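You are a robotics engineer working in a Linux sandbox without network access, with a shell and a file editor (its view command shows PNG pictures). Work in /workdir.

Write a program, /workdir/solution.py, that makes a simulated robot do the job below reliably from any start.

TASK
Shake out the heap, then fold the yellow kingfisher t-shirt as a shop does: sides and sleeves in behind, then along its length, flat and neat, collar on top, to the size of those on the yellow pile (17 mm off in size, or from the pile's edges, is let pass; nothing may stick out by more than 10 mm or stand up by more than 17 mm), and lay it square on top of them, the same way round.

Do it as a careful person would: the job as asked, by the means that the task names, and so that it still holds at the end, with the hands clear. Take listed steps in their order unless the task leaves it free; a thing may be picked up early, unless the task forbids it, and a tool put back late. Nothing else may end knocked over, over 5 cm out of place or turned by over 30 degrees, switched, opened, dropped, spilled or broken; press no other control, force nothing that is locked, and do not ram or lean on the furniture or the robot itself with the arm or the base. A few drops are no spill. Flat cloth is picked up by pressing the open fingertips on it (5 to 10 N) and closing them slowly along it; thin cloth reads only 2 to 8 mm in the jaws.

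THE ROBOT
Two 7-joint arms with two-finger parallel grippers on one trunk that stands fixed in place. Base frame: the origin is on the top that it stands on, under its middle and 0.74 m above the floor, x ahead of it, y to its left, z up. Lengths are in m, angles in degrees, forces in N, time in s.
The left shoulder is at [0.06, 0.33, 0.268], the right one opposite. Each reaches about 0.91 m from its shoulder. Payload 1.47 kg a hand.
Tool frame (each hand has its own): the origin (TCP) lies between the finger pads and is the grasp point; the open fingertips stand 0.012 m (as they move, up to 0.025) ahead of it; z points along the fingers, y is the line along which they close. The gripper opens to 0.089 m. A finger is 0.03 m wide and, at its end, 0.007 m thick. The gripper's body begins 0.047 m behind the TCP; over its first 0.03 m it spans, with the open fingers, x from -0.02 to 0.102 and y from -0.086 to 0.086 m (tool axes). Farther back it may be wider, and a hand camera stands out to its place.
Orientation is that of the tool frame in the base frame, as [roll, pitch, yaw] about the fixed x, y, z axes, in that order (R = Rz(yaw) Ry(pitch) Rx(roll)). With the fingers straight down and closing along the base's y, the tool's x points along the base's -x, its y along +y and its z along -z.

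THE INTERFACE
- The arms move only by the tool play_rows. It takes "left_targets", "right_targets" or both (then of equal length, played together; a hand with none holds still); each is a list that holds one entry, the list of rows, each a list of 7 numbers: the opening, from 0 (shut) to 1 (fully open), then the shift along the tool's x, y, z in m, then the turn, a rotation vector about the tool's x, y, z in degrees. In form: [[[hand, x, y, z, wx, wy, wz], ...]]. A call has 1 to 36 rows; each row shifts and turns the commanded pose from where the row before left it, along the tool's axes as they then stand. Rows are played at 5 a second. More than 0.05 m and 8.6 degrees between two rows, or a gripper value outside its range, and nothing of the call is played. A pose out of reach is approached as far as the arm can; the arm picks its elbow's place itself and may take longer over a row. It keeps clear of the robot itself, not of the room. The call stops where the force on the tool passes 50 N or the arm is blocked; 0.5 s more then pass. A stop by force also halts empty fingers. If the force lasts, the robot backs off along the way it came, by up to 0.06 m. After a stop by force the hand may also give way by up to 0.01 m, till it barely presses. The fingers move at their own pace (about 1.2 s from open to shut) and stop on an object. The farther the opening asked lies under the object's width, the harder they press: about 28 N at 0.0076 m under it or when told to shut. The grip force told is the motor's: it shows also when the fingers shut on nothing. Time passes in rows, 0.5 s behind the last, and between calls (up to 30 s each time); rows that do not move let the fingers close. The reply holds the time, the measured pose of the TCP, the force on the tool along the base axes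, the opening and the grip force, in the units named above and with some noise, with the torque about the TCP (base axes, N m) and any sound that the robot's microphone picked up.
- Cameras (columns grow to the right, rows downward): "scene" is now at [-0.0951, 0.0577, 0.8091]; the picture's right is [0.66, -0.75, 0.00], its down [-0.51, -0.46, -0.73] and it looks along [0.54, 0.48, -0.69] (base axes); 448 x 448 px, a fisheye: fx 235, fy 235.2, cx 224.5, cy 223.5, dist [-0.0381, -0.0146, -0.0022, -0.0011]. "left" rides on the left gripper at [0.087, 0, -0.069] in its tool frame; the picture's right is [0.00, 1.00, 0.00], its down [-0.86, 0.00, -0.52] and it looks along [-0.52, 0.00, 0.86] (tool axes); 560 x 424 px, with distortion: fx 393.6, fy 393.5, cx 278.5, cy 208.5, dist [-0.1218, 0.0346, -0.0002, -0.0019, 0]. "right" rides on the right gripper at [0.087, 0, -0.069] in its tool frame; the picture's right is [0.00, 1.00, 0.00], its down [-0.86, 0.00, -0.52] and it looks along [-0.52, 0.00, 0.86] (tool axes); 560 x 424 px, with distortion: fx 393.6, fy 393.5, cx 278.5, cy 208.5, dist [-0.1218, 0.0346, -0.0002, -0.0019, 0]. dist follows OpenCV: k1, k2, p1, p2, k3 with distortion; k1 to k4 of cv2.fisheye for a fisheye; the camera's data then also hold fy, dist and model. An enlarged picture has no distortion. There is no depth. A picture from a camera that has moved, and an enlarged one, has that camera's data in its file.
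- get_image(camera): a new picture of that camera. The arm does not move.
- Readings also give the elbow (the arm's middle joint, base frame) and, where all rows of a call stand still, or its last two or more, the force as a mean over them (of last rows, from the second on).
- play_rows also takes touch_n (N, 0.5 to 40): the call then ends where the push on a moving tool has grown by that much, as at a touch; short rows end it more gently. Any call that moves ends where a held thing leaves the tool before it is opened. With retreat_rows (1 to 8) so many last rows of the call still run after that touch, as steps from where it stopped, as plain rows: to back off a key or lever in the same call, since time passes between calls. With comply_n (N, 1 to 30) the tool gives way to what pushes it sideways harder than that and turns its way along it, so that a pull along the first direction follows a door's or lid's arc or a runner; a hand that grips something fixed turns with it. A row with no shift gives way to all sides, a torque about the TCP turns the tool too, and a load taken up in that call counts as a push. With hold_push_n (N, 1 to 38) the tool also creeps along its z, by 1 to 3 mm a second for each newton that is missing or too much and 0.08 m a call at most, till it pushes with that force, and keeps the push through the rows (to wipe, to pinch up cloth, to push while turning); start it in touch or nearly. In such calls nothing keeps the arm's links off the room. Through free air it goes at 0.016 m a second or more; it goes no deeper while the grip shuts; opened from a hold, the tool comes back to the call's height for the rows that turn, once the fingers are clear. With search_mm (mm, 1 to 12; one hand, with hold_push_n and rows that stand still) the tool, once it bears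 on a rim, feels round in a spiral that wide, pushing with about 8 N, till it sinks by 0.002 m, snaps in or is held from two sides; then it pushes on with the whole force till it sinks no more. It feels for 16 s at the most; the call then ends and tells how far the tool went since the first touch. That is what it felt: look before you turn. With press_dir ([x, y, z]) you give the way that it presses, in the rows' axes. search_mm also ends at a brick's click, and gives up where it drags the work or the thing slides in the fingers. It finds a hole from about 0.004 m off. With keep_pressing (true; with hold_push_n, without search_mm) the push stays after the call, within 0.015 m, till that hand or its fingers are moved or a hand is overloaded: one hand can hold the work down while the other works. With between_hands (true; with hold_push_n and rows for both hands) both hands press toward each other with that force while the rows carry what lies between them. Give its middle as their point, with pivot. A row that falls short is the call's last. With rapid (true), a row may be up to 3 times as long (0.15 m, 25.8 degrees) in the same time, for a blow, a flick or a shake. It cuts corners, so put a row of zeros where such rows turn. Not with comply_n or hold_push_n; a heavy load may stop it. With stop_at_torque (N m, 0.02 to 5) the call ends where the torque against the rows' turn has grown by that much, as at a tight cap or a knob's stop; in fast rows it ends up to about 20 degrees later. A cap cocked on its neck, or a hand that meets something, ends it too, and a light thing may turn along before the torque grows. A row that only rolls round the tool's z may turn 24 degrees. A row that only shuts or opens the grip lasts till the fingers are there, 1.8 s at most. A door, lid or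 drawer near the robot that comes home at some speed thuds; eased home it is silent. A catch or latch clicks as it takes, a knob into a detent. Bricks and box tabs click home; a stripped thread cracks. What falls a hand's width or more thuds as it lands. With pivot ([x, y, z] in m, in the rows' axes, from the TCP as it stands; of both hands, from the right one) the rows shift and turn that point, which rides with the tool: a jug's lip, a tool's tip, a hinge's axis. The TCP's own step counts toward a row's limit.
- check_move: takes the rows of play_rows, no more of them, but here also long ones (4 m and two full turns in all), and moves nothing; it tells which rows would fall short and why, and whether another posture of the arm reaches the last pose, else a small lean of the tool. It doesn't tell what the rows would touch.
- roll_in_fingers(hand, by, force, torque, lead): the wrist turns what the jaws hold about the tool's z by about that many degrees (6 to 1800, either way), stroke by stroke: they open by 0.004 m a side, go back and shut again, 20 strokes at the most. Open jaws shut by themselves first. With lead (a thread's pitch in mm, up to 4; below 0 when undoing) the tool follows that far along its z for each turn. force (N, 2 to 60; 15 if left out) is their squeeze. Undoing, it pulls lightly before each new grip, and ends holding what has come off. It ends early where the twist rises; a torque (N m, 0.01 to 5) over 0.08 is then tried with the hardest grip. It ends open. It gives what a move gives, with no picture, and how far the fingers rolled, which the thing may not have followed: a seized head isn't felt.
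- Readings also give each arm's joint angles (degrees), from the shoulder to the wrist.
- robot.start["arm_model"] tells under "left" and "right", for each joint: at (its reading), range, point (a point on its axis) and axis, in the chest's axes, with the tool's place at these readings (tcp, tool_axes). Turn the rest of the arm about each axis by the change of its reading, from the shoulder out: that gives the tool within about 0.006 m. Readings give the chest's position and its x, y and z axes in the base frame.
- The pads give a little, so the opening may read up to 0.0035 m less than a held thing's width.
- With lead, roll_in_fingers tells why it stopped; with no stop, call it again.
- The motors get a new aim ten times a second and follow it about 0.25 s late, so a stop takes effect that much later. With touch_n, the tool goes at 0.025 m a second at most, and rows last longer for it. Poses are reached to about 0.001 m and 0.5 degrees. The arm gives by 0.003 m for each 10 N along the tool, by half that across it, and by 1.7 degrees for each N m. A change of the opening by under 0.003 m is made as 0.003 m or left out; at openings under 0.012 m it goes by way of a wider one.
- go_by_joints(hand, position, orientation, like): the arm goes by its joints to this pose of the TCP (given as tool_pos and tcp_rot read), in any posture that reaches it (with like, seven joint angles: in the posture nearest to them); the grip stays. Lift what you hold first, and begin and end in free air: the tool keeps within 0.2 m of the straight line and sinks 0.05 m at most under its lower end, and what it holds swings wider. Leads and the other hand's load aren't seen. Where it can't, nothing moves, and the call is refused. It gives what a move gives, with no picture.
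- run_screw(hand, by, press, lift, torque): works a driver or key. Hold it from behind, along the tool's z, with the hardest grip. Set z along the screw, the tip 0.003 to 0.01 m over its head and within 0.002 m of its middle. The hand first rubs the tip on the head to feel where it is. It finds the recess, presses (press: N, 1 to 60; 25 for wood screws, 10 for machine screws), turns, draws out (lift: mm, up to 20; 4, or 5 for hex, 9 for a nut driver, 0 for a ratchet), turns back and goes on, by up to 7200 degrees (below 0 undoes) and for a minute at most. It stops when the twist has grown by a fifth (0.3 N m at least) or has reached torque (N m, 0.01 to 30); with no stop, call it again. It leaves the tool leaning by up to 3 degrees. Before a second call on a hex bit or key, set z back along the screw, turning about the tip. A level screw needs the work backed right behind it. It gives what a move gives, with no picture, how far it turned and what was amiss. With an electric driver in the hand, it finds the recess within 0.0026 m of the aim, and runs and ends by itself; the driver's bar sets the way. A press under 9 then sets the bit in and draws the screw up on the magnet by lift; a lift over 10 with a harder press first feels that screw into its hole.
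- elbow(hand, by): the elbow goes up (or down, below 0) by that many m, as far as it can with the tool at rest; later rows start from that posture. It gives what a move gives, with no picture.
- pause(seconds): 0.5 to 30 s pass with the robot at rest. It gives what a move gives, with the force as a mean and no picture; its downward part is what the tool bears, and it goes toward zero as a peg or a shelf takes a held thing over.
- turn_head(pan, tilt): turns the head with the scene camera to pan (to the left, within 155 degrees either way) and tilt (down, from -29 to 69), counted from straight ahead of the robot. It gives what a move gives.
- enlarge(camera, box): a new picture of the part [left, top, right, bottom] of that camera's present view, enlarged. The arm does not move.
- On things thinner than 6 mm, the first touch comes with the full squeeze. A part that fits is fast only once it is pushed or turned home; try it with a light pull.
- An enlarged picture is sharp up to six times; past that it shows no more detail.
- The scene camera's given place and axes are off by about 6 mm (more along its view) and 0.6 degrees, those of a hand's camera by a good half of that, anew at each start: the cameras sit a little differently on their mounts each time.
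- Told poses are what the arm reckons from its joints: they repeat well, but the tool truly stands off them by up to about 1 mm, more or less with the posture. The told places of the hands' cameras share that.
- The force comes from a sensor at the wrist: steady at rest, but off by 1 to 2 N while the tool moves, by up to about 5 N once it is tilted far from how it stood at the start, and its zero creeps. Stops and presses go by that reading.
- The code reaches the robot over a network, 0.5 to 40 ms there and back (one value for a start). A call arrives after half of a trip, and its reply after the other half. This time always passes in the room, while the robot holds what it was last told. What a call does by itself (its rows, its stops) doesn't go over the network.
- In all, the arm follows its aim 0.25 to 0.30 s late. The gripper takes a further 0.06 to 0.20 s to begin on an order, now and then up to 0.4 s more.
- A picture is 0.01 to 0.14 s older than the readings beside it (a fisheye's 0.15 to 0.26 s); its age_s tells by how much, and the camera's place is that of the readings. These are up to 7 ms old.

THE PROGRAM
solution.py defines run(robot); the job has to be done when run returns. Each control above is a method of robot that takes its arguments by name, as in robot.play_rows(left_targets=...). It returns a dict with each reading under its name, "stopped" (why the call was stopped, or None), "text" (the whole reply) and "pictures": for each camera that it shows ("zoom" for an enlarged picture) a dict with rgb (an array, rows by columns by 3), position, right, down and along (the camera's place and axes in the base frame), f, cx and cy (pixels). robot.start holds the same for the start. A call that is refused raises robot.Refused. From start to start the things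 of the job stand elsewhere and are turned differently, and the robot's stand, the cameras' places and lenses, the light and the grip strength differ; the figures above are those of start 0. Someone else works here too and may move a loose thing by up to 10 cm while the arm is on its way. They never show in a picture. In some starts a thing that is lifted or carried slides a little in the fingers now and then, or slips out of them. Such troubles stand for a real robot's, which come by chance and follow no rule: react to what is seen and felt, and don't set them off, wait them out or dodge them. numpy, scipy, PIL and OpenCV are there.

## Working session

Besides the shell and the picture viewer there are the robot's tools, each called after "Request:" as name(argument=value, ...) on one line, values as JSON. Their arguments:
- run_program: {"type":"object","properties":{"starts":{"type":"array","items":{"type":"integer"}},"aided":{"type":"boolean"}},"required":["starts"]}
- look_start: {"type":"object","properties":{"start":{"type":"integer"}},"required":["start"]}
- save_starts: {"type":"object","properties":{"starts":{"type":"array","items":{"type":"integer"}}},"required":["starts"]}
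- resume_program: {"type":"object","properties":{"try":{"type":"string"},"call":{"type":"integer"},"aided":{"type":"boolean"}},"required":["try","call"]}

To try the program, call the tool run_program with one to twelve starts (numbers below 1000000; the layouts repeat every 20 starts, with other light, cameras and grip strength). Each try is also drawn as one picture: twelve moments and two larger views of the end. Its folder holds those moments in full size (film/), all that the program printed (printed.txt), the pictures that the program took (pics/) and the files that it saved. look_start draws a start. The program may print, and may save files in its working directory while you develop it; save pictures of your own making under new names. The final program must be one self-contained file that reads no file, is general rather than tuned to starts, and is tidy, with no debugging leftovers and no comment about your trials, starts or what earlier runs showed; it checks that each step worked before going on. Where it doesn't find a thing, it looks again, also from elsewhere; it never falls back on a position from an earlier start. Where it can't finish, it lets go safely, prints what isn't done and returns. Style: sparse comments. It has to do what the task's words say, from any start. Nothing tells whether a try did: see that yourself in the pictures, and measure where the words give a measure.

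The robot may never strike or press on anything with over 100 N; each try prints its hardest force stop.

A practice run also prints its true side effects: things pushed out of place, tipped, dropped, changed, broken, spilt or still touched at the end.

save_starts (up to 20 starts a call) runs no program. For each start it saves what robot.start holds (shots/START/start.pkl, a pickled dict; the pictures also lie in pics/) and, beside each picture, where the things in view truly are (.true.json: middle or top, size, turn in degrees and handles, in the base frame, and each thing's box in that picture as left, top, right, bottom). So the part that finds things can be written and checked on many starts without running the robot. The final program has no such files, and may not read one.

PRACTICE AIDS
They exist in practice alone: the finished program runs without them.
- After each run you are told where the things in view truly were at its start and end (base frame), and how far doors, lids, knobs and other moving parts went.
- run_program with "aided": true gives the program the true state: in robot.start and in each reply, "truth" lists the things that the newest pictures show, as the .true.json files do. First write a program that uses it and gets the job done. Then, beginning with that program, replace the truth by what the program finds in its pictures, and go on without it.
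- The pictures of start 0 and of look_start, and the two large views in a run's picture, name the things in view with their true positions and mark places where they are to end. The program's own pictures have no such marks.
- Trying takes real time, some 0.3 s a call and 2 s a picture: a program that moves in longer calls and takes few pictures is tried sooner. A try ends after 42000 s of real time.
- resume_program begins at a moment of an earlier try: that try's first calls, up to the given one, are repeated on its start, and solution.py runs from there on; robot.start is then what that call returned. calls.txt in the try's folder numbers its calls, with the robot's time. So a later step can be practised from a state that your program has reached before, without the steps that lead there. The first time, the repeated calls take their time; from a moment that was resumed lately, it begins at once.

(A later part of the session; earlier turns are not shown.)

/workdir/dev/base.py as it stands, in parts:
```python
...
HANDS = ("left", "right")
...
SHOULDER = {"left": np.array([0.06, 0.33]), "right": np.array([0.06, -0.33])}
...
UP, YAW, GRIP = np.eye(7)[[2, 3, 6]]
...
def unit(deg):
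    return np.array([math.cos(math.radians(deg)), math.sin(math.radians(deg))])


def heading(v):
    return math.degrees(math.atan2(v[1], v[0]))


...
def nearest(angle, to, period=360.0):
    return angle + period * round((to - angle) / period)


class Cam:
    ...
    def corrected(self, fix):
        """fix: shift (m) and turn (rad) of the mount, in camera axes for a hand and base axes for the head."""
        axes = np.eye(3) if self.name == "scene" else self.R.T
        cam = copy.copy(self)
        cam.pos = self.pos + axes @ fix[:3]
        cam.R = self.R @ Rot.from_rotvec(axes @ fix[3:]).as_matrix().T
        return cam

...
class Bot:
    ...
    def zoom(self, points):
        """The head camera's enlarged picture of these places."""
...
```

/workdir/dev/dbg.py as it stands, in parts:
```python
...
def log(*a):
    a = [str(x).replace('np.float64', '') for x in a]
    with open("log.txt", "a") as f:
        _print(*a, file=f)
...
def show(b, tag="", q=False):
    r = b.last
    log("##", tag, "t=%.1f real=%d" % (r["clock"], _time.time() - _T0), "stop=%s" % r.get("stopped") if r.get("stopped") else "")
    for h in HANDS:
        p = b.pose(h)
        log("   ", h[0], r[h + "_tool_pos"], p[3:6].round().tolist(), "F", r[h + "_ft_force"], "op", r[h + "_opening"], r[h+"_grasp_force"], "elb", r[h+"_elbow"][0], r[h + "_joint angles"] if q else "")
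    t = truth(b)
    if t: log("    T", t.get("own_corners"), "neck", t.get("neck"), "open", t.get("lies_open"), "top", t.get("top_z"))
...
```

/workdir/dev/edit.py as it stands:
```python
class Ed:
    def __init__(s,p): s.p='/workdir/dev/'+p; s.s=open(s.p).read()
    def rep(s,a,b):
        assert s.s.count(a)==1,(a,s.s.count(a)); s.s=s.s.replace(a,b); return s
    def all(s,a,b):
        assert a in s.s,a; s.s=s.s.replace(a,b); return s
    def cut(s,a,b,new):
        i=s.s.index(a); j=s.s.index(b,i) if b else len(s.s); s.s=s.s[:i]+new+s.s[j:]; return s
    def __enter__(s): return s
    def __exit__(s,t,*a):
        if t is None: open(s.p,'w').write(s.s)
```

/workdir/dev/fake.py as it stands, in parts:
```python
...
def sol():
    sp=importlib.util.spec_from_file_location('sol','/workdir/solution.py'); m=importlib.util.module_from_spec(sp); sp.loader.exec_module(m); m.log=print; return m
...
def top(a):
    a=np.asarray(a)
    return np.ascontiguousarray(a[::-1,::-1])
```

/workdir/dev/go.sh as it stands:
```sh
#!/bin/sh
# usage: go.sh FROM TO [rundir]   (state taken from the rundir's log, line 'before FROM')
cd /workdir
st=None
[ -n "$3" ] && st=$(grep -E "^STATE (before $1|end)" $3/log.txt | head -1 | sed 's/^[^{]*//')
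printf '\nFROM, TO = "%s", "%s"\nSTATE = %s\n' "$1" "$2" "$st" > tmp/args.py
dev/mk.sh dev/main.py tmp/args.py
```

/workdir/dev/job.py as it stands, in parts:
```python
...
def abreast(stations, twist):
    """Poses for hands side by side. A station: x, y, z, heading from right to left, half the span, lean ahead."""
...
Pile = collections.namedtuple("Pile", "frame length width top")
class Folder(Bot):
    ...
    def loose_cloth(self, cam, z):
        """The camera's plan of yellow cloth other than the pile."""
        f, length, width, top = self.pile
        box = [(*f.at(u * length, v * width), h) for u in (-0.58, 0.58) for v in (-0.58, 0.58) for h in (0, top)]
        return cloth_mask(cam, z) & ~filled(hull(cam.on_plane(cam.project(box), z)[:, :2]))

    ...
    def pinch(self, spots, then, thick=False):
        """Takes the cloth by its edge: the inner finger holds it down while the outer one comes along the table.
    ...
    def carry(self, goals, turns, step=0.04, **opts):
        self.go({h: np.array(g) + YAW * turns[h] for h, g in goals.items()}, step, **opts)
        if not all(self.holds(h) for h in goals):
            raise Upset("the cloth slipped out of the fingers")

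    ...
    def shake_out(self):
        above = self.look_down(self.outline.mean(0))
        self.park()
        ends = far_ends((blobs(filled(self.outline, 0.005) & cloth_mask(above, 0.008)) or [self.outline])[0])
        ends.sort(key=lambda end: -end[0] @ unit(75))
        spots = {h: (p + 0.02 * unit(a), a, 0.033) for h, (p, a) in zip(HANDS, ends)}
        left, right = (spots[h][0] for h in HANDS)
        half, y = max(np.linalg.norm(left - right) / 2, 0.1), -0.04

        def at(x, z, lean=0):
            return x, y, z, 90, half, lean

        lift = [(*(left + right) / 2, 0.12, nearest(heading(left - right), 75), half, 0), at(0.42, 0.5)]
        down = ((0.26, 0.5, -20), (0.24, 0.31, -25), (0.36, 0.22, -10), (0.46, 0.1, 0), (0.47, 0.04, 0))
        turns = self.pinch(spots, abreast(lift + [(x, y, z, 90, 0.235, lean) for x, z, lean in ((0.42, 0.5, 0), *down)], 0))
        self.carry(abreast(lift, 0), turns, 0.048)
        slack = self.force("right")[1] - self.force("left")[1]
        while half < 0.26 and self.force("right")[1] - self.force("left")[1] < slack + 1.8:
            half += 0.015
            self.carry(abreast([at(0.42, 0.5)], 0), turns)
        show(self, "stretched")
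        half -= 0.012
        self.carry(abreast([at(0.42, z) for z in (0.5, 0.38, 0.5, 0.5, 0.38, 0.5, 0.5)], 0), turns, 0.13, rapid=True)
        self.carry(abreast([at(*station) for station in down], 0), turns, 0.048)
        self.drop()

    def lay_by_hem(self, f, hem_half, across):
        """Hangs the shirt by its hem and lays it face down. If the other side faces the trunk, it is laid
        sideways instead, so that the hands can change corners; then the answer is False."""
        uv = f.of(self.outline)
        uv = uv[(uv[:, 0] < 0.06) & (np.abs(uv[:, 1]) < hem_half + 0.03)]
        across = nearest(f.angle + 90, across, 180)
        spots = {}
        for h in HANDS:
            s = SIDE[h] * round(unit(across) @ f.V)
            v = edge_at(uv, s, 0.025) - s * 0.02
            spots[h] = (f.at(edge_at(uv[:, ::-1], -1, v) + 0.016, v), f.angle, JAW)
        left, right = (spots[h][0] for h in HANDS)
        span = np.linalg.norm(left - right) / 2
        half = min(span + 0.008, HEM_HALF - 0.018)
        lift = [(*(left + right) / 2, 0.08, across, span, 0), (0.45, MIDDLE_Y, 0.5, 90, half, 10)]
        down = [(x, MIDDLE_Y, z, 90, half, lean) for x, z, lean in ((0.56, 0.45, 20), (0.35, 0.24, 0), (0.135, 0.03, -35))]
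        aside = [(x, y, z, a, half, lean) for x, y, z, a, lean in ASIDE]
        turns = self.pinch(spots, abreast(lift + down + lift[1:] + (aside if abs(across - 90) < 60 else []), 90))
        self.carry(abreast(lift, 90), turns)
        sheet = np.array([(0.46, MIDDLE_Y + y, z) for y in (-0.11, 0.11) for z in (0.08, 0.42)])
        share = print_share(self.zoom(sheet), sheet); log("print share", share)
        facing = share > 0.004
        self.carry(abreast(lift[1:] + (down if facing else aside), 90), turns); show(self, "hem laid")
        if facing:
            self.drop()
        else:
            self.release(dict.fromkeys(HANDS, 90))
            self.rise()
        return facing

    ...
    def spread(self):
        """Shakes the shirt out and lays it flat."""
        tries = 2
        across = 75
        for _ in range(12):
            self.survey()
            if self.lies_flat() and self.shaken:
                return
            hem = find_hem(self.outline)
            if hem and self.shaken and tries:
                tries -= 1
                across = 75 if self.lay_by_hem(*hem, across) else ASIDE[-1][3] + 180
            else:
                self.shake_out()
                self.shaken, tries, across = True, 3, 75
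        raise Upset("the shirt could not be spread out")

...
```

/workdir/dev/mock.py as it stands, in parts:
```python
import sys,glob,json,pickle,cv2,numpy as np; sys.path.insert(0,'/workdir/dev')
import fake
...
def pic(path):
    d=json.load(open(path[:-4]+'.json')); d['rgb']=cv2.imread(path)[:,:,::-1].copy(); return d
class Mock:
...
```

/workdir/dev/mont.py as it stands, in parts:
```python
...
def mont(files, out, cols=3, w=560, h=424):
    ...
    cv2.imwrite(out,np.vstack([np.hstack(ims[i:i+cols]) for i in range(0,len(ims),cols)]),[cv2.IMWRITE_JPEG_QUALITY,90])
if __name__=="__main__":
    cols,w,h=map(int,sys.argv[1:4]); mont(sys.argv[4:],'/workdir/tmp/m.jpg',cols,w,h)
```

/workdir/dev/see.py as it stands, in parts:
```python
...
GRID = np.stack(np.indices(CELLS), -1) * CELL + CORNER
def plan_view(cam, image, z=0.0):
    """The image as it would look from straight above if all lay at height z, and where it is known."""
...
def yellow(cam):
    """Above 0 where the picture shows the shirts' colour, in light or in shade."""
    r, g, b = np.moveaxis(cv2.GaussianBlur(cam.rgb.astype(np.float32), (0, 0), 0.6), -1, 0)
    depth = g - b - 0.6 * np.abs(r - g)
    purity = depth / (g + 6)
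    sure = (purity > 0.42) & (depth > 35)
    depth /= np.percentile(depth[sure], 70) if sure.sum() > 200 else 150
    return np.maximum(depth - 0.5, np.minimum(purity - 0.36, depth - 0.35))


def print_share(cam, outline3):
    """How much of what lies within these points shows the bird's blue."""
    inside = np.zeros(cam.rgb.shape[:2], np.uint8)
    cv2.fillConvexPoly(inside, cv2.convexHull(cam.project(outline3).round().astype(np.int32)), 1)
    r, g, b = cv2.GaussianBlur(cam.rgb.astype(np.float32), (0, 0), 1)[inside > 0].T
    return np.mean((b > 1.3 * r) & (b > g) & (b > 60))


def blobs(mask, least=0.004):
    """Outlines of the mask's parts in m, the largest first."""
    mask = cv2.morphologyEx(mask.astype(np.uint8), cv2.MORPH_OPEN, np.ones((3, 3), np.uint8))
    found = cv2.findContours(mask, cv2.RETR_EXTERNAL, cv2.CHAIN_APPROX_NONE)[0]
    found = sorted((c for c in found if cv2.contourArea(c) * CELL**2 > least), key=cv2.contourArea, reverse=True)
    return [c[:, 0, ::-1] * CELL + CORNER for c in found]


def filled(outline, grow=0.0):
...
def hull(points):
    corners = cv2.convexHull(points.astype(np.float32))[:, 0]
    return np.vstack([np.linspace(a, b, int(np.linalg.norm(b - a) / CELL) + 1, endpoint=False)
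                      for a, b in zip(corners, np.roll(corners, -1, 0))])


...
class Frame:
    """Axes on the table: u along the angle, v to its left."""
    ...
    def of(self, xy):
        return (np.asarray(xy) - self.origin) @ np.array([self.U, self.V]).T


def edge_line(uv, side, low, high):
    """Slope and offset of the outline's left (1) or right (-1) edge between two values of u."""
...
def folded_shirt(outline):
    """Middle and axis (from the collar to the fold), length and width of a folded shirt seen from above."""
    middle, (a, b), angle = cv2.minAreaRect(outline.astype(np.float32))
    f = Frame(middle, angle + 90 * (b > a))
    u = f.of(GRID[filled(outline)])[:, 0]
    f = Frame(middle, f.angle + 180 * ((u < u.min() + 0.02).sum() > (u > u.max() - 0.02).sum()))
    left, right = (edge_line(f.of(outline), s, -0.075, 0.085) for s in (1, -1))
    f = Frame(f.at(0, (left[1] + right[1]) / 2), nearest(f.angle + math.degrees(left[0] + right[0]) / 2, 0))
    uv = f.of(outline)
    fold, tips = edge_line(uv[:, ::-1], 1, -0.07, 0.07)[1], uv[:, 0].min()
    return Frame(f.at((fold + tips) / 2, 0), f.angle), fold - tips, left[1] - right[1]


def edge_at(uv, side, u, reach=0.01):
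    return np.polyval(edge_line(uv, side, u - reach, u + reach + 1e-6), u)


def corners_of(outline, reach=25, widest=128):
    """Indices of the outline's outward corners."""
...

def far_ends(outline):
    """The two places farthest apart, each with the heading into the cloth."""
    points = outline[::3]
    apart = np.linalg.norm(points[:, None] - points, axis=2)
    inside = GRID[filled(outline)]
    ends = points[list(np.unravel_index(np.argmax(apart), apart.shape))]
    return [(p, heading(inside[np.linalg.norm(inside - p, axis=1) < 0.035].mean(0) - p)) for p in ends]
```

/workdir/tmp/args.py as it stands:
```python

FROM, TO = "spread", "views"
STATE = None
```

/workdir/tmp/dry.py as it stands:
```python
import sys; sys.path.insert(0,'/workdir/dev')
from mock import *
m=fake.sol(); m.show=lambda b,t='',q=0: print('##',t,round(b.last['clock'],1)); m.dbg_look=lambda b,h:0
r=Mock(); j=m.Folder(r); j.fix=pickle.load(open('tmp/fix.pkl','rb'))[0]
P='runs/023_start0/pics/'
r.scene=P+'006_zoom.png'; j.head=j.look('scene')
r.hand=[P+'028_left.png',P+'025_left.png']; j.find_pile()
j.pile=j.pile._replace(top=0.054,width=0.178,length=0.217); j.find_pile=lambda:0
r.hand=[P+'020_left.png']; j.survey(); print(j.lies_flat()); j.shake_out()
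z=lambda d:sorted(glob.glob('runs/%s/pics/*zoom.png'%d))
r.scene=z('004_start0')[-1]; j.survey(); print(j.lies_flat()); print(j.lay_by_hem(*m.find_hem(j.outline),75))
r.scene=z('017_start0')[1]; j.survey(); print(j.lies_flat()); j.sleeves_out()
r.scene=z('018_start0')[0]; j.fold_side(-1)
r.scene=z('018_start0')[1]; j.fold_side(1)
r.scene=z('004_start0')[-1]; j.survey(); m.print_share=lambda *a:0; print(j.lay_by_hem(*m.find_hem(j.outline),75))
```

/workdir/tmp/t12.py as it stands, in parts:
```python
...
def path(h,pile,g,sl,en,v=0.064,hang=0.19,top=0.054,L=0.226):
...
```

```bash
cd /workdir && python - <<'EOF'
import sys; sys.path.insert(0,'dev')
from edit import Ed
with Ed('base.py') as e:
    e.cut('ASIDE = ','UP, YAW','''OUTWARD = [(0.26, 0.47, -20), (0.25, 0.38, -20), (0.38, 0.26, -10), (0.53, 0.19, 0), (0.49, 0.12, 0), (0.45, 0.04, 0)]
INWARD = [(0.58, 0.42, 10), (0.58, 0.3, 10), (0.4, 0.2, -10), (0.23, 0.2, -28), (0.25, 0.04, -25)]
ASIDE = [(-0.13, 0.46, 40), (-0.12, 0.33, 28), (-0.05, 0.2, 15), (0.05, 0.09, 5), (0.13, 0.042, 0)]
''')
with Ed('job.py') as e:
    e.rep('''        ends.sort(key=lambda end: -end[0] @ unit(75))
''','')
    e.rep('''max(np.linalg.norm(left - right) / 2, 0.1), -0.04''','''max(np.linalg.norm(left - right) / 2, 0.1), -0.025''')
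    e.cut('''        down = ((0.26, 0.5, -20)''','''        self.carry(abreast(lift, 0), turns, 0.048)''','''        turns = self.pinch(spots, abreast(lift + [(x, y, z, 90, 0.235, lean) for x, z, lean in (OUTWARD[0], *INWARD[1:])], 0))
''')
    e.rep('''        self.carry(abreast([at(*station) for station in down], 0), turns, 0.048)
''','''        sheet = np.array([(0.42, y + v, z) for v in (-0.1, 0.1) for z in (0.3, 0.44)])
        share = print_share(self.zoom(sheet + (0, 0, 0.03)), sheet); log("cuff print share", share)
        self.carry(abreast([at(*station) for station in (OUTWARD if share > 0.01 else INWARD)], 0), turns); show(self, "cuffs laid")
''')
    e.rep('''aside = [(x, y, z, a, half, lean) for x, y, z, a, lean in ASIDE]''','''aside = [(0.34, y, z, 0, half, lean) for y, z, lean in ASIDE]''')
    e.rep('''else ASIDE[-1][3] + 180''','''else 180''')
with Ed('see.py') as e:
    e.cut('def far_ends',None,'''def far_ends(outline):
    """The two corners farthest apart that the left and the right hand can take, each with the heading into the cloth."""
    points = outline[::3]
    worth = np.zeros(len(points))
    worth[corners_of(outline, 15, 135) // 3] = 0.03
    worth = ndimage.maximum_filter1d(worth, 7, mode="wrap") - (points[:, 0] > 0.535) - (points[:, 0] < 0.12)
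    left, right = (worth - (np.linalg.norm(points - SHOULDER[h], axis=1) < 0.25) for h in HANDS)
    apart = points[:, None] - points
    score = np.linalg.norm(apart, axis=2) + left[:, None] + right - (apart @ unit(80) < 0)
    inside = GRID[filled(outline)]
    ends = points[list(np.unravel_index(np.argmax(score), score.shape))]
    return [(p, heading(inside[np.linalg.norm(inside - p, axis=1) < 0.035].mean(0) - p)) for p in ends]
''')
    e.cut('''    left, right = (edge_line(f.of(outline), s, -0.075, 0.085) for s in (1, -1))
''','def edge_at','''    uv = f.of(outline)
    slopes = [edge_line(uv, s, -0.075, 0.085)[0] for s in (1, -1)] + [-edge_line(uv[:, ::-1], 1, -0.07, 0.07)[0]]
    f = Frame(middle, nearest(f.angle + math.degrees(np.median(slopes)), 0))
    uv = f.of(outline)
    left, right = (edge_line(uv, s, -0.075, 0.085)[1] for s in (1, -1))
    fold, tips = edge_line(uv[:, ::-1], 1, -0.07, 0.07)[1], uv[:, 0].min()
    return Frame(f.at((fold + tips) / 2, (left + right) / 2), f.angle), fold - tips, left - right


''')
EOF
dev/go.sh spread views; cat > tmp/t18.py <<'EOF'
import sys,ast; sys.path.insert(0,'/workdir/dev')
from mock import *
import mont
m=fake.sol()
def state(run):
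    l=[l for l in open('runs/%s/log.txt'%run) if l.startswith('STATE')][0]; return ast.literal_eval(l[l.index('{'):])
def job(run):
    r=Mock(); j=m.Folder(r); S=state(run); j.fix={k:np.array(v) for k,v in S['fix'].items()}
    o,a,*rest=S['pile']; j.pile=m.Pile(m.Frame(o,a),*rest); return j
def cam(j,run,n):
    f=glob.glob('runs/%s/pics/%03d_*.png'%(run,n))[0]; name={'zoom':'scene'}.get(f[:-4].split('_')[-1],f[:-4].split('_')[-1])
    return m.Cam(pic(f),name,0.0887).corrected(j.fix[name])
def draw(c,o,z,pts=()):
    rgb,_=m.plan_view(c,c.rgb,z); im=np.ascontiguousarray(rgb[:,:,::-1].astype(np.uint8))
    for p in o: i,k=((p-m.CORNER)/m.CELL).round().astype(int); im[i,k]=(255,0,0)
    for n,p in enumerate(pts): i,k=((p-m.CORNER)/m.CELL).round().astype(int); cv2.circle(im,(int(k),int(i)),5,[(0,0,255),(255,0,255)][n%2],-1)
    return fake.top(im[40:620,200:800])
if __name__=="__main__":
    ims=[]
    for run,ns in (('030_start0',(26,62,83)),('030_start5',(26,61,88,114,134,153)),('030_start1',(157,238,273))):
        j=job(run)
        for n in ns:
            c=cam(j,run,n); o=m.blobs(j.loose_cloth(c,0.005))[0]; ims.append(draw(c,o,0.005,[p for p,a in m.far_ends(o)]))
    f,l,w=m.folded_shirt(m.hull(o)); print(f.origin,f.angle,l,w)
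    mont.mont(ims,'tmp/m.jpg',6,320,310)
EOF
python tmp/t18.py; python tmp/dry.py 2>&1 | grep -E "REFUSED|Error|ELBOW|Upset|!" | cut -c1-200
```

```text
[ 0.33717738 -0.00923672] 2.1392219442671743 0.22016643615742293 0.18934699255411724
ELBOW left [ 0.076  0.047  0.021 -0.021 -0.061 -0.097 -0.127]
    raise Upset("the elbow would come too near the wall")
sol.Upset: the elbow would come too near the wall
```

View /workdir/tmp/m.jpg

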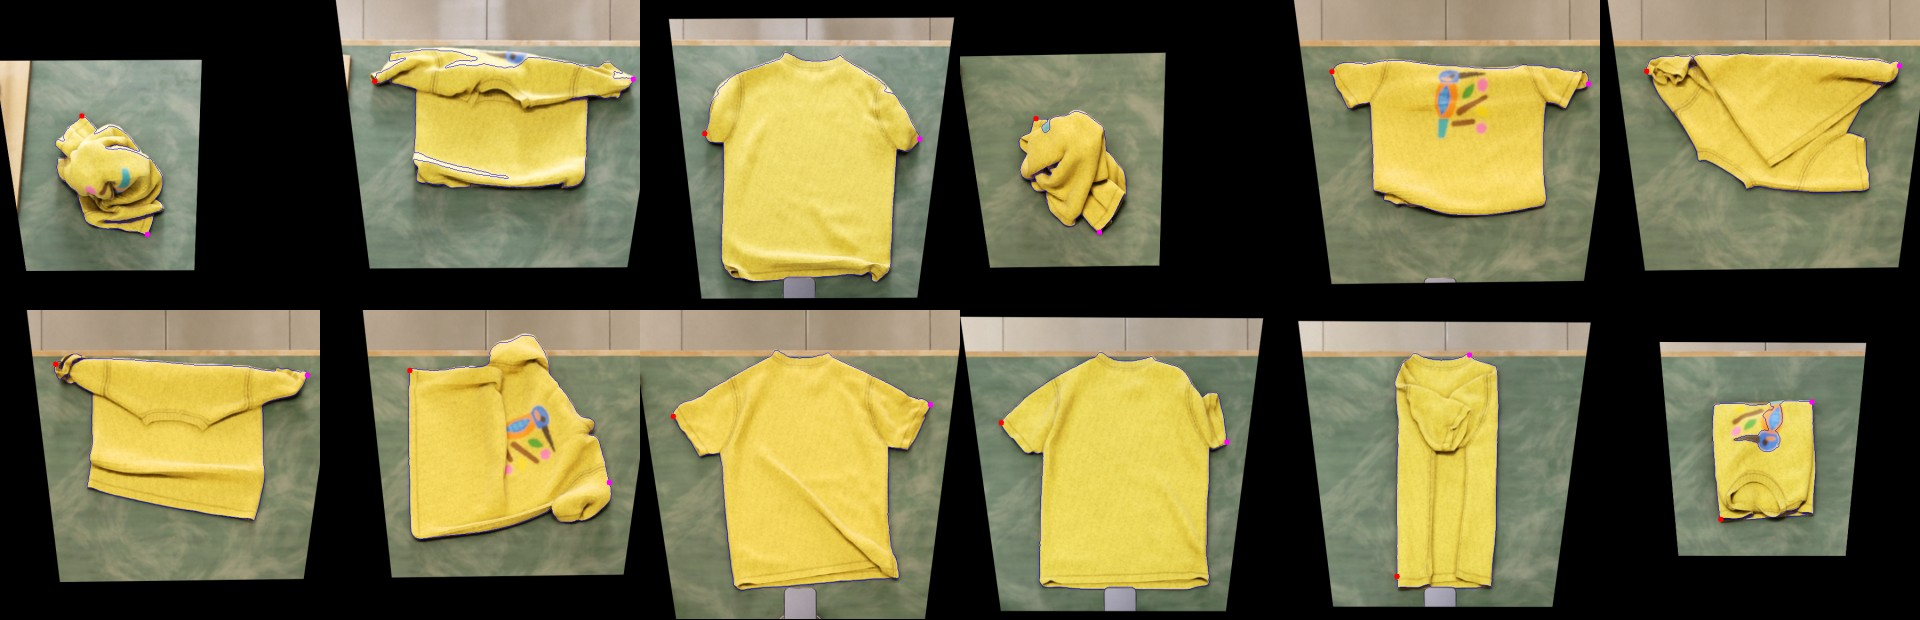

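```bash
cd /workdir && python tmp/dry.py 2>&1 | tail -22 | cut -c1-160 | grep -v "\^"; cat > tmp/t19.py <<'EOF'
exec(open('tmp/t18.py').read().split('if __name__')[0])
j=job('030_start0'); c=cam(j,'030_start0',62); y=m.yellow(c)
mask=(y>0).astype(np.uint8); closed=cv2.morphologyEx(mask,cv2.MORPH_CLOSE,np.ones((13,13),np.uint8))
hole=(closed>0)&(mask==0)&(c.rgb[...,1]>200)
print(hole.sum(), np.percentile(c.rgb[hole],[5,50,95],axis=0), np.percentile(c.rgb[mask>0],[5,50,95],axis=0))
for f in sorted(glob.glob('runs/023_start*/pics/006_zoom.png'))+sorted(glob.glob('runs/030_start*/pics/006_zoom.png')):
    c=m.Cam(pic(f),'scene'); y=m.yellow(c); far=cv2.dilate((y>0).astype(np.uint8),np.ones((15,15),np.uint8))==0
    r,g,b=np.moveaxis(c.rgb.astype(float),-1,0); d=g-b-0.6*np.abs(r-g)
    br=far&(g>190)
    print(f[5:17],'cloth',np.median(c.rgb[y>0],0),'bright other',br.sum(), np.percentile(d[br],[50,99,99.9]).round() if br.any() else '', c.rgb[br][np.argsort(d[br])[-10]] if br.sum()>10 else '')
EOF
python tmp/t19.py
```

```text
cuff print share nan
## cuffs laid 23.3
ELBOW left [ 0.076  0.047  0.021 -0.021 -0.061 -0.097 -0.127]
Traceback (most recent call last):
  File "/workdir/tmp/dry.py", line 9, in <module>
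    r.hand=[P+'020_left.png']; j.survey(); print(j.lies_flat()); j.shake_out()
  File "/workdir/solution.py", line 830, in shake_out
    self.drop()
  File "/workdir/solution.py", line 804, in drop
    self.rise()
  File "/workdir/solution.py", line 800, in rise
    self.go({h: [P(z=max(p[2], 0.1)), P((max(p[0], 0.26), p[1]), 0.18, lean=(0, 0))] for h, p in low.items()})
  File "/workdir/solution.py", line 229, in go
    self.play({h: p + [p[-1]] * wait for h, p in paths.items()}, **opts)
  File "/workdir/solution.py", line 192, in play
    raise Upset("the elbow would come too near the wall")
sol.Upset: the elbow would come too near the wall
2013 [[253. 240. 181.]
 [255. 246. 195.]
 [255. 252. 211.]] [[159. 131.  41.]
 [228. 204.  83.]
 [253. 237. 160.]]
023_start0/p cloth [222. 197.  84.] bright other 20318 [ 3. 32. 34.] [231 207 158]
023_start1/p cloth [231. 211.  88.] bright other 15752 [ 7. 39. 42.] [232 204 145]
023_start10/ cloth [245. 215.  97.] bright other 17208 [10. 42. 46.] [231 192 122]
023_start14/ cloth [230. 212. 102.] bright other 21585 [11. 43. 46.] [221 194 131]
023_start18/ cloth [219. 200.  81.] bright other 36592 [ 5. 38. 41.] [224 199 142]
023_start3/p cloth [234. 211. 104.] bright other 12815 [ 8. 39. 41.] [230 201 142]
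023_start5/p cloth [233. 203.  80.] bright other 7804 [ 8. 40. 42.] [230 195 132]
023_start7/p cloth [230. 209.  99.] bright other 13184 [ 7. 37. 39.] [229 205 151]
030_start0/p cloth [218. 192.  73.] bright other 23052 [-1. 32. 35.] [221 191 137]
030_start1/p cloth [219. 193.  69.] bright other 22660 [ 8. 40. 42.] [222 194 135]
030_start5/p cloth [225. 192.  67.] bright other 12424 [ 6. 40. 42.] [229 192 128]
```

```bash
cd /workdir && python - <<'EOF'
import sys; sys.path.insert(0,'dev')
from edit import Ed
with Ed('see.py') as e:
    e.rep('"""Above 0 where the picture shows the shirts\' colour, in light or in shade."""','"""Above 0 where the picture shows the shirts\' colour, in light, in shade or in glare."""')
    e.rep('''    return np.maximum(depth - 0.5, np.minimum(purity - 0.36, depth - 0.35))''','''    glare = np.min([g - 230, g - b - 30, 0.35 * (g - b) - (r - g)], 0) / 100
    return np.max([depth - 0.5, np.minimum(purity - 0.36, depth - 0.35), glare], 0)''')
with Ed('job.py') as e:
    e.rep('''P((max(p[0], 0.26), p[1]), 0.18, lean=(0, 0))]''','''P((max(p[0], 0.26 + 0.3 * abs(p[1])), p[1]), 0.18, lean=(0, 0))]''')
    e.rep('''    show(self, "stretched")''','''    show(self, "stretched %.3f" % half)''')
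EOF
dev/go.sh spread views; python tmp/t18.py; python tmp/dry.py 2>&1 | grep -E "REFUSED|Error|ELBOW|Upset|!" | cut -c1-200
cat > tmp/t20.py <<'EOF'
exec(open('tmp/t18.py').read().split('if __name__')[0])
n=0
for f in sorted(glob.glob('runs/023_start*/pics/*.png'))+sorted(glob.glob('runs/030_start0/pics/*.png')):
    im=cv2.imread(f)[:,:,::-1]
    r,g,b=np.moveaxis(cv2.GaussianBlur(im.astype(np.float32),(0,0),0.6),-1,0)
    glare=np.min([g-230,g-b-30,0.35*(g-b)-(r-g)],0)>0
    class C: rgb=im
    y=m.yellow(C)>0; core=(g-b-0.6*np.abs(r-g))/(g+6)>0.36
    far=cv2.dilate(core.astype(np.uint8),np.ones((41,41),np.uint8))==0
    if (glare&far).sum()>10: print(f,(glare&far).sum(),np.median(im[glare&far],0))
EOF
python tmp/t20.py | head -20
```

```text
[ 0.33717738 -0.00923672] 2.1392219442671743 0.22016643615742293 0.18934699255411724
runs/023_start1/pics/013_right.png 470 [255. 245. 214.]
runs/023_start10/pics/000_right.png 1163 [255. 255. 201.]
runs/023_start10/pics/010_right.png 64 [255. 255. 201.]
runs/023_start10/pics/015_right.png 44 [255.  240.5 195.5]
runs/023_start10/pics/028_left.png 2106 [255. 238. 180.]
runs/023_start3/pics/015_right.png 1156 [255. 241. 192.]
runs/023_start3/pics/028_left.png 4413 [255. 239. 185.]
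runs/023_start5/pics/000_left.png 12 [255.  235.  173.5]
runs/023_start5/pics/025_left.png 32 [249.5 232.  179. ]
runs/023_start7/pics/000_left.png 3879 [255. 247. 189.]
runs/023_start7/pics/015_right.png 938 [243. 233. 190.]
runs/023_start7/pics/020_left.png 1586 [254. 240. 181.]
runs/023_start7/pics/023_left.png 2636 [255. 243. 186.]
runs/023_start7/pics/025_left.png 1366 [246. 232. 184.]
runs/023_start7/pics/028_left.png 10631 [255. 245. 190.]
runs/030_start0/pics/070_right.png 167 [232. 231. 193.]
runs/030_start0/pics/095_right.png 1741 [245. 238. 184.]
```

View /workdir/tmp/m.jpg

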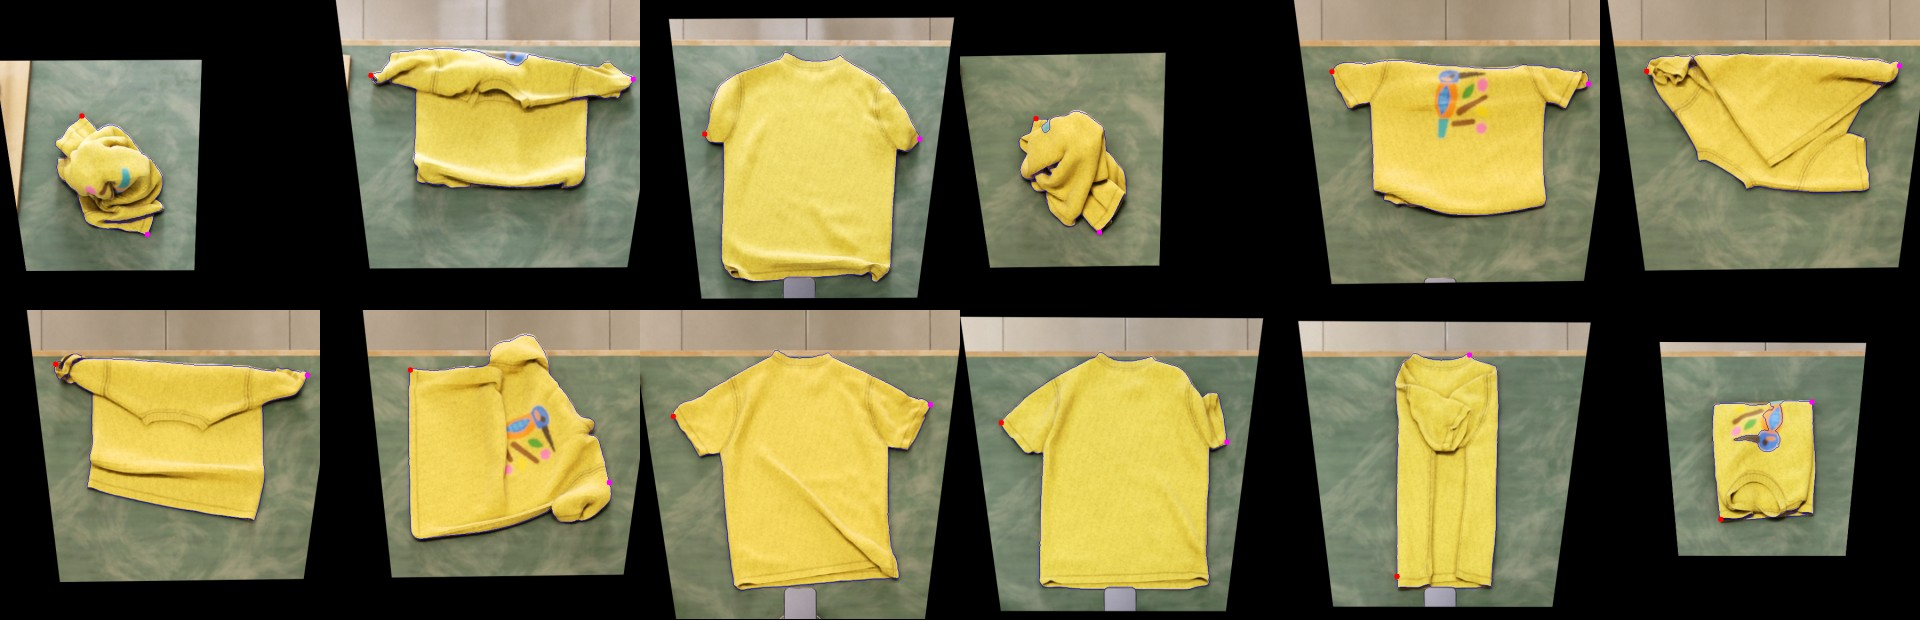

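```bash
cd /workdir && python - <<'EOF'
import sys; sys.path.insert(0,'dev')
from edit import Ed
with Ed('see.py') as e:
    e.rep('''(r - g)], 0) / 100
''','''(r - g)], 0) / 100 - (cam.name != "scene")
''')
EOF
cat > dev/sum.sh <<'EOF'
#!/bin/sh
# short log
for d in "$@"; do echo "=== $d"; grep -v "^STATE" $d/log.txt | grep -vE "^    [lr] |rooms|^stage room 0.(0[1-9]|1|00[4-9])|^    T|^(left|right)_|chest|head pan|joints allow|## (pressed|shut|survey|patted|drawn|half|folded|collar|laid|lifted|released|end)|^calib|^ *-?[0-9.]+ .*\]$|^height|^\[\{|^held|^hem now|^before crease|misfit 0.3" | sed -E 's/ real=[0-9]+//; s/\{.left.: \(\[.*//' | uniq | cut -c1-230; done
EOF
chmod +x dev/sum.sh; dev/go.sh spread views
```

```text
(no output)
```

Request:
run_program(starts=[2,4,6,7], aided=true)

```text
start 2: the program ran to its end; ended at 385 s after 221 calls; force stops 0; side effects: none; picture: runs/031_start2/film.png
truly, at the start (base frame, m): yellow kingfisher t-shirt middle [0.281, 0.093, 0.032], its own corners (two of the hem, then the upper outer ends) [[0.285, 0.014, 0.001], [0.276, 0.086, 0.001], [0.379, 0.142, 0.001], [0.204, 0.038, 0.001]], the middle of its top edge [0.303, 0.177, 0.005], 21% lying open; folded yellow t-shirt middle [0.366, 0.402, 0.043], turned 95.0 degrees; folded yellow t-shirt middle [0.354, 0.394, 0.022], turned 93.0 degrees; shirt ware board middle [0.361, 0.397, 0.006], turned 94.0 degrees
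truly, at the end (base frame, m): yellow kingfisher t-shirt middle [0.386, 0.408, 0.068], its own corners (two of the hem, then the upper outer ends) [[0.27, 0.375, 0.063], [0.27, 0.428, 0.058], [0.433, 0.388, 0.068], [0.381, 0.458, 0.07]], the middle of its top edge [0.276, 0.404, 0.064], 26% lying open; folded yellow t-shirt middle [0.366, 0.402, 0.043], turned 95.0 degrees; folded yellow t-shirt middle [0.354, 0.394, 0.022], turned 93.0 degrees; shirt ware board middle [0.361, 0.397, 0.006], turned 94.0 degrees

start 4: the program ran to its end; ended at 213 s after 127 calls; force stops 0; side effects: ts tee is still touched; picture: runs/031_start4/film.png
truly, at the start (base frame, m): yellow kingfisher t-shirt middle [0.299, 0.087, 0.032], its own corners (two of the hem, then the upper outer ends) [[0.295, 0.166, 0.001], [0.304, 0.094, 0.001], [0.201, 0.038, 0.001], [0.376, 0.142, 0.001]], the middle of its top edge [0.277, 0.003, 0.005], 20% lying open; folded yellow t-shirt middle [0.34, 0.399, 0.043], turned 84.0 degrees; folded yellow t-shirt middle [0.33, 0.401, 0.022], turned 82.0 degrees; shirt ware board middle [0.334, 0.395, 0.006], turned 83.0 degrees
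truly, at the end (base frame, m): yellow kingfisher t-shirt middle [0.328, 0.018, 0.008], its own corners (two of the hem, then the upper outer ends) [[0.117, -0.029, 0.02], [0.105, 0.049, 0.049], [0.4, 0.086, 0.019], [0.44, 0.051, 0.007]], the middle of its top edge [0.53, 0.015, 0.002], 62% lying open; folded yellow t-shirt middle [0.35, 0.372, 0.022], turned 82.0 degrees; folded yellow t-shirt middle [0.36, 0.369, 0.043], turned 84.0 degrees; shirt ware board middle [0.355, 0.365, 0.006], turned 83.0 degrees

start 6: the program ran to its end; ended at 91 s after 63 calls; force stops 0; side effects: ts tee is still touched; picture: runs/031_start6/film.png
truly, at the start (base frame, m): yellow kingfisher t-shirt middle [0.281, 0.093, 0.032], its own corners (two of the hem, then the upper outer ends) [[0.285, 0.014, 0.001], [0.276, 0.086, 0.001], [0.379, 0.142, 0.001], [0.204, 0.038, 0.001]], the middle of its top edge [0.303, 0.177, 0.005], 21% lying open; folded yellow t-shirt middle [0.358, 0.394, 0.043], turned 86.0 degrees; folded yellow t-shirt middle [0.348, 0.394, 0.022], turned 84.0 degrees; shirt ware board middle [0.352, 0.389, 0.006], turned 85.0 degrees
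truly, at the end (base frame, m): yellow kingfisher t-shirt middle [0.287, -0.033, 0.017], its own corners (two of the hem, then the upper outer ends) [[0.415, -0.174, 0.113], [0.432, 0.104, 0.013], [0.243, 0.19, 0.003], [0.243, -0.249, 0.011]], the middle of its top edge [0.209, -0.026, 0.002], 55% lying open; folded yellow t-shirt middle [0.358, 0.394, 0.043], turned 86.0 degrees; folded yellow t-shirt middle [0.348, 0.394, 0.022], turned 84.0 degrees; shirt ware board middle [0.352, 0.389, 0.006], turned 85.0 degrees

start 7: the program ran to its end; ended at 246 s after 143 calls; force stops 0; side effects: ts tee is still touched; picture: runs/031_start7/film.png
truly, at the start (base frame, m): yellow kingfisher t-shirt middle [0.299, 0.087, 0.032], its own corners (two of the hem, then the upper outer ends) [[0.295, 0.166, 0.001], [0.304, 0.094, 0.001], [0.201, 0.038, 0.001], [0.376, 0.142, 0.001]], the middle of its top edge [0.277, 0.003, 0.005], 20% lying open; folded yellow t-shirt middle [0.362, 0.412, 0.043], turned 90.0 degrees; folded yellow t-shirt middle [0.352, 0.409, 0.022], turned 88.0 degrees; shirt ware board middle [0.357, 0.407, 0.006], turned 89.0 degrees
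truly, at the end (base frame, m): yellow kingfisher t-shirt middle [0.425, 0.01, 0.019], its own corners (two of the hem, then the upper outer ends) [[0.269, -0.006, 0.019], [0.266, 0.044, 0.014], [0.487, -0.024, 0.01], [0.445, 0.048, 0.021]], the middle of its top edge [0.413, -0.002, 0.079], 33% lying open; folded yellow t-shirt middle [0.352, 0.409, 0.022], turned 88.0 degrees; folded yellow t-shirt middle [0.362, 0.412, 0.043], turned 90.0 degrees; shirt ware board middle [0.357, 0.407, 0.006], turned 89.0 degrees
```

```bash
cd /workdir; dev/sum.sh runs/031_start2 runs/031_start4 runs/031_start6 runs/031_start7; for s in 4 6 7; do echo "--- $s"; grep -v "^STATE" runs/031_start$s/log.txt | tail -14 | cut -c1-220; done
```

```text
=== runs/031_start2
pile [0.3654 0.4004] 5.0 [0.22   0.1808 0.046 ]
## stretched 0.255 t=63.8 
cuff print share 0.0
## cuffs laid t=71.8 
hem misfit 0.07
print share 0.013620721630365349
## hem laid t=100.2 
hem misfit 0.18
flat? [ 0.1019 -0.0065] -0.8 0.3208 [0.4425 0.4399]
sleeves {'left': (0.18987510754743486), 'right': (0.23165619195985887)}
sleeves {'left': (0.19670419010866672), 'right': (0.23143735245635358)}
sleeves {'left': (0.20117144389399513), 'right': (0.2377323574177352)}
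side -1 [ 0.1064 -0.0058] -0.7 0.3224 0.4402 line [ 0.1353 -0.0986] [ 0.4752 -0.1027]
   cuff [ 0.3436 -0.241 ] hem [ 0.0237 -0.1429]
side 1 [0.1073 0.0257] -0.4 0.2571 0.4416 line [0.1377 0.0838] [0.4777 0.0801]
   cuff [0.3635 0.16  ] hem [0.0221 0.1106]
REFUSED right it found no way there; nothing moved
strip [ 0.11 -0.01] -0.8 0.1836 0.4413 [(0.02, (0.0893), (-0.0888)), (0.1, (0.0913), (-0.0928)), (0.2, (0.0933), (-0.0914)), (0.3, (0.0919), (-0.0915)), (0.35, (0.0912), (-0.0925)), (0.4, (0.0881), (-0.0898))]
MISS ['left']
pile [0.3658 0.4003] 4.4 [0.2183 0.1811 0.046 ]
package [0.3312 0.0165] 4.5 0.1857 0.2246 hem [-0.07068338  0.00458983]
LAYERS?
REPORT pile [0.366, 0.402, 0.043] 95.0 corners [[105.0, -87.0], [105.0, 98.0], [-79.0, 90.0], [-95.0, -75.0]] neck [-85.  11.] own [[-96.0, -20.0], [-90.0, 33.0], [66.0, -21.0], [21.0, 54.0]] top 0.094 centre [22.  5.] 0.068
REPORT pile [0.366, 0.402, 0.043] 95.0 corners [[105.0, -87.0], [105.0, 98.0], [-83.0, 89.0], [-97.0, -76.0]] neck [-89.  10.] own [[-98.0, -19.0], [-93.0, 34.0], [66.0, -20.0], [20.0, 54.0]] top 0.094 centre [20.  4.] 0.068
=== runs/031_start4
pile [0.339  0.3982] -5.6 [0.2205 0.1794 0.049 ]
## stretched 0.255 t=62.4 
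cuff print share 0.02657630568534024
## cuffs laid t=70.1 
hem misfit 0.2
flat? [ 0.4032 -0.2275] 86.4 0.2236 [0.3559 0.4532]
hem misfit 0.2
print share 0.0
## hem laid t=97.2 
hem misfit 0.05
stage room -0.001 
print share 0.015132836096899464
## hem laid t=127.8 
hem misfit 0.17
flat? [ 0.0988 -0.0051] 2.0 0.3149 [0.4462 0.4429]
sleeves {'left': (0.2303389825284752), 'right': (0.23332497659564644)}
side -1 [ 0.0993 -0.0049] 2.0 0.3149 0.4448 line [ 0.1324 -0.0955] [ 0.4722 -0.0837]
   cuff [ 0.3376 -0.239 ] hem [ 0.0245 -0.1468]
side 1 [0.0978 0.0269] 1.1 0.2541 0.4457 line [0.1267 0.0865] [0.4667 0.0943]
   cuff [0.313  0.2043] hem [0.0214 0.1066]
MISS ['left']
STOPPED clock: 212.5
stopped in row 9 (left hand): the held thing left the tool; the commanded pose is now the measured one
UPSET in left a move was stopped (stopped in row 9 (left hand): the held thing left the tool; the commanded pose is now the measured one)
## upset t=212.5 stop=stopped in row 9 (left hand): the held thing left the tool; the commanded pose is now the measured one
=== runs/031_start6
pile [0.3575 0.3932] -3.4 [0.2205 0.1805 0.045 ]
## stretched 0.255 t=62.4 
cuff print share 0.0
## cuffs laid t=70.2 
hem misfit 0.07
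STOPPED clock: 91.5
stopped in row 4 (left hand): the held thing left the tool; the commanded pose is now the measured one
UPSET in spread a move was stopped (stopped in row 4 (left hand): the held thing left the tool; the commanded pose is now the measured one)
## upset t=91.5 stop=stopped in row 4 (left hand): the held thing left the tool; the commanded pose is now the measured one
=== runs/031_start7
pile [0.3614 0.411 ] 0.3 [0.2228 0.1824 0.042 ]
## stretched 0.253 t=62.4 
cuff print share 0.028522785577685526
## cuffs laid t=70.0 
hem misfit 0.17
flat? [ 0.39 -0.2 ] 79.8 0.2531 [0.4221 0.4062]
hem misfit 0.17
print share 0.0
## hem laid t=97.6 
hem misfit 0.05
stage room -0.000 
print share 0.011771130392573267
## hem laid t=128.2 
hem misfit 0.14
flat? [ 0.1005 -0.0094] 1.9 0.3156 [0.4404 0.4372]
sleeves {'left': (0.241643761513614), 'right': (0.23849016987622343)}
side -1 [ 0.1006 -0.0093] 1.9 0.3157 0.4393 line [ 0.1337 -0.1014] [ 0.4735 -0.0902]
   cuff [ 0.3245 -0.2426] hem [ 0.0229 -0.1413]
side 1 [0.0992 0.0199] 1.9 0.2568 0.4408 line [0.1272 0.0806] [0.4669 0.0948]
   cuff [0.334  0.2132] hem [0.024  0.1099]
strip [ 0.1003 -0.0166] 2.8 0.1906 0.4428 [(0.02, (0.0943), (-0.0898)), (0.1, (0.095), (-0.0945)), (0.2, (0.0956), (-0.0961)), (0.3, (0.094), (-0.0953)), (0.35, (0.0962), (-0.0959)), (0.4, (0.0951), (-0.0935))]
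UPSET in up the cloth slipped out of the fingers
## upset t=245.8 
--- 4
right_grasp_force: 13.4
right_joint angles: [-20.3, 14.9, 95.4, 152.8, -33.3, 23.4, 103.0]
right_elbow: [0.1451, -0.3061, 0.552]
left joints allow a turn about the tool's z of: [250.0, -130.0]
right joints allow a turn about the tool's z of: [90.0, -300.0]
chest position: [-0.0001, 0.0, 0.2678]
chest axes: [[1.0, -0.0001, 0.0], [0.0001, 1.0, 0.0], [0.0, 0.0, 1.0]]
head pan, tilt: [0.0, 62.0]
stopped in row 9 (left hand): the held thing left the tool; the commanded pose is now the measured one
UPSET in left a move was stopped (stopped in row 9 (left hand): the held thing left the tool; the commanded pose is now the measured one)
## upset t=212.5 real=1409 stop=stopped in row 9 (left hand): the held thing left the tool; the commanded pose is now the measured one
    l [0.409, 0.015, 0.1019] [167.0, 0.0, 17.0] F [0.1, -0.2, -0.1] op 0.0 0.0 elb 0.1699 [35.2, 18.8, 13.0, 113.8, -18.1, 61.8, 46.0]
    r [0.1196, 0.047, 0.0654] [181.0, 0.0, 9.0] F [-0.1, -0.4, -0.1] op 0.0024 13.4 elb 0.1451 [-20.3, 14.9, 95.4, 152.8, -33.3, 23.4, 103.0]
    T [[0.117, -0.029, 0.02], [0.105, 0.049, 0.049], [0.4, 0.086, 0.019], [0.44, 0.051, 0.007]] neck [0.53, 0.015, 0.002] open 0.62 top 0.049
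--- 6
right_grasp_force: 14.7
right_joint angles: [24.3, -8.1, 1.7, 142.1, 0.0, 44.6, -65.4]
right_elbow: [0.0691, -0.3241, 0.5659]
left joints allow a turn about the tool's z of: [110.0, -270.0]
right joints allow a turn about the tool's z of: [240.0, -110.0]
chest position: [0.0, 0.0, 0.268]
chest axes: [[1.0, 0.0, 0.0], [0.0, 1.0, 0.0], [0.0, 0.0, 1.0]]
head pan, tilt: [0.1, 62.0]
stopped in row 4 (left hand): the held thing left the tool; the commanded pose is now the measured one
UPSET in spread a move was stopped (stopped in row 4 (left hand): the held thing left the tool; the commanded pose is now the measured one)
## upset t=91.5 real=456 stop=stopped in row 4 (left hand): the held thing left the tool; the commanded pose is now the measured one
    l [0.4085, 0.1208, 0.1393] [91.0, 1.0, -0.0] F [-0.1, 0.4, 0.2] op 0.0 14.5 elb 0.0738 [6.2, -6.1, 24.8, 139.3, 3.1, 45.1, -60.1]
    r [0.4132, -0.1587, 0.1383] [271.0, 1.0, 0.0] F [-0.1, 0.3, -0.3] op 0.002 14.7 elb 0.0691 [24.3, -8.1, 1.7, 142.1, 0.0, 44.6, -65.4]
    T [[0.414, -0.174, 0.113], [0.432, 0.104, 0.013], [0.243, 0.19, 0.003], [0.243, -0.249, 0.011]] neck [0.209, -0.026, 0.002] open 0.54 top 0.122
--- 7
    T [[0.116, -0.039, 0.019], [0.109, 0.011, 0.014], [0.446, -0.038, 0.012], [0.432, 0.049, 0.005]] neck [0.53, 0.005, 0.002] open 0.54 top 0.023
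## shut t=241.7 real=1530 
    l [0.5064, 0.0756, 0.0282] [273.0, -3.0, -0.0] F [1.7, 0.2, 8.2] op 0.0032 21.9 elb 0.263 [-9.2, 34.8, 40.6, 114.8, -30.2, 43.9, 142.1]
    r [0.5147, -0.0667, 0.0285] [93.0, -3.0, -0.0] F [1.8, -0.2, 8.4] op 0.0013 18.9 elb 0.2679 [-7.0, 36.2, 39.5, 112.1, -30.4, 44.8, 137.3]
    T [[0.121, -0.038, 0.019], [0.114, 0.012, 0.014], [0.451, -0.038, 0.011], [0.437, 0.049, 0.005]] neck [0.52, 0.006, 0.006] open 0.52 top 0.023
## drawn t=243.4 real=1565 
    l [0.6512, 0.0841, 0.0659] [273.0, 0.0, -0.0] F [0.3, 0.1, -0.2] op 0.0028 21.0 elb 0.312 
    r [0.6602, -0.0603, 0.0657] [93.0, -0.0, 0.0] F [0.0, 0.2, 0.3] op 0.0013 18.3 elb 0.3189 
    T [[0.269, -0.006, 0.019], [0.266, 0.044, 0.014], [0.599, -0.03, 0.009], [0.59, 0.058, 0.008]] neck [0.663, 0.012, 0.038] open 0.51 top 0.052
UPSET in up the cloth slipped out of the fingers
## upset t=245.8 real=1603 
    l [0.3974, 0.071, 0.1048] [273.0, 10.0, 1.0] F [0.6, 0.3, 0.1] op 0.0028 20.5 elb 0.0919 [-14.6, -1.7, 54.2, 142.9, -10.4, 31.2, 141.2]
    r [0.4048, -0.074, 0.1039] [93.0, 10.0, 0.0] F [0.1, 0.2, 0.1] op 0.0008 17.5 elb 0.097 [-13.0, -0.9, 51.2, 142.9, -10.3, 30.0, 134.2]
    T [[0.269, -0.006, 0.019], [0.266, 0.044, 0.014], [0.487, -0.024, 0.01], [0.445, 0.048, 0.021]] neck [0.413, -0.002, 0.079] open 0.33 top 0.092
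```

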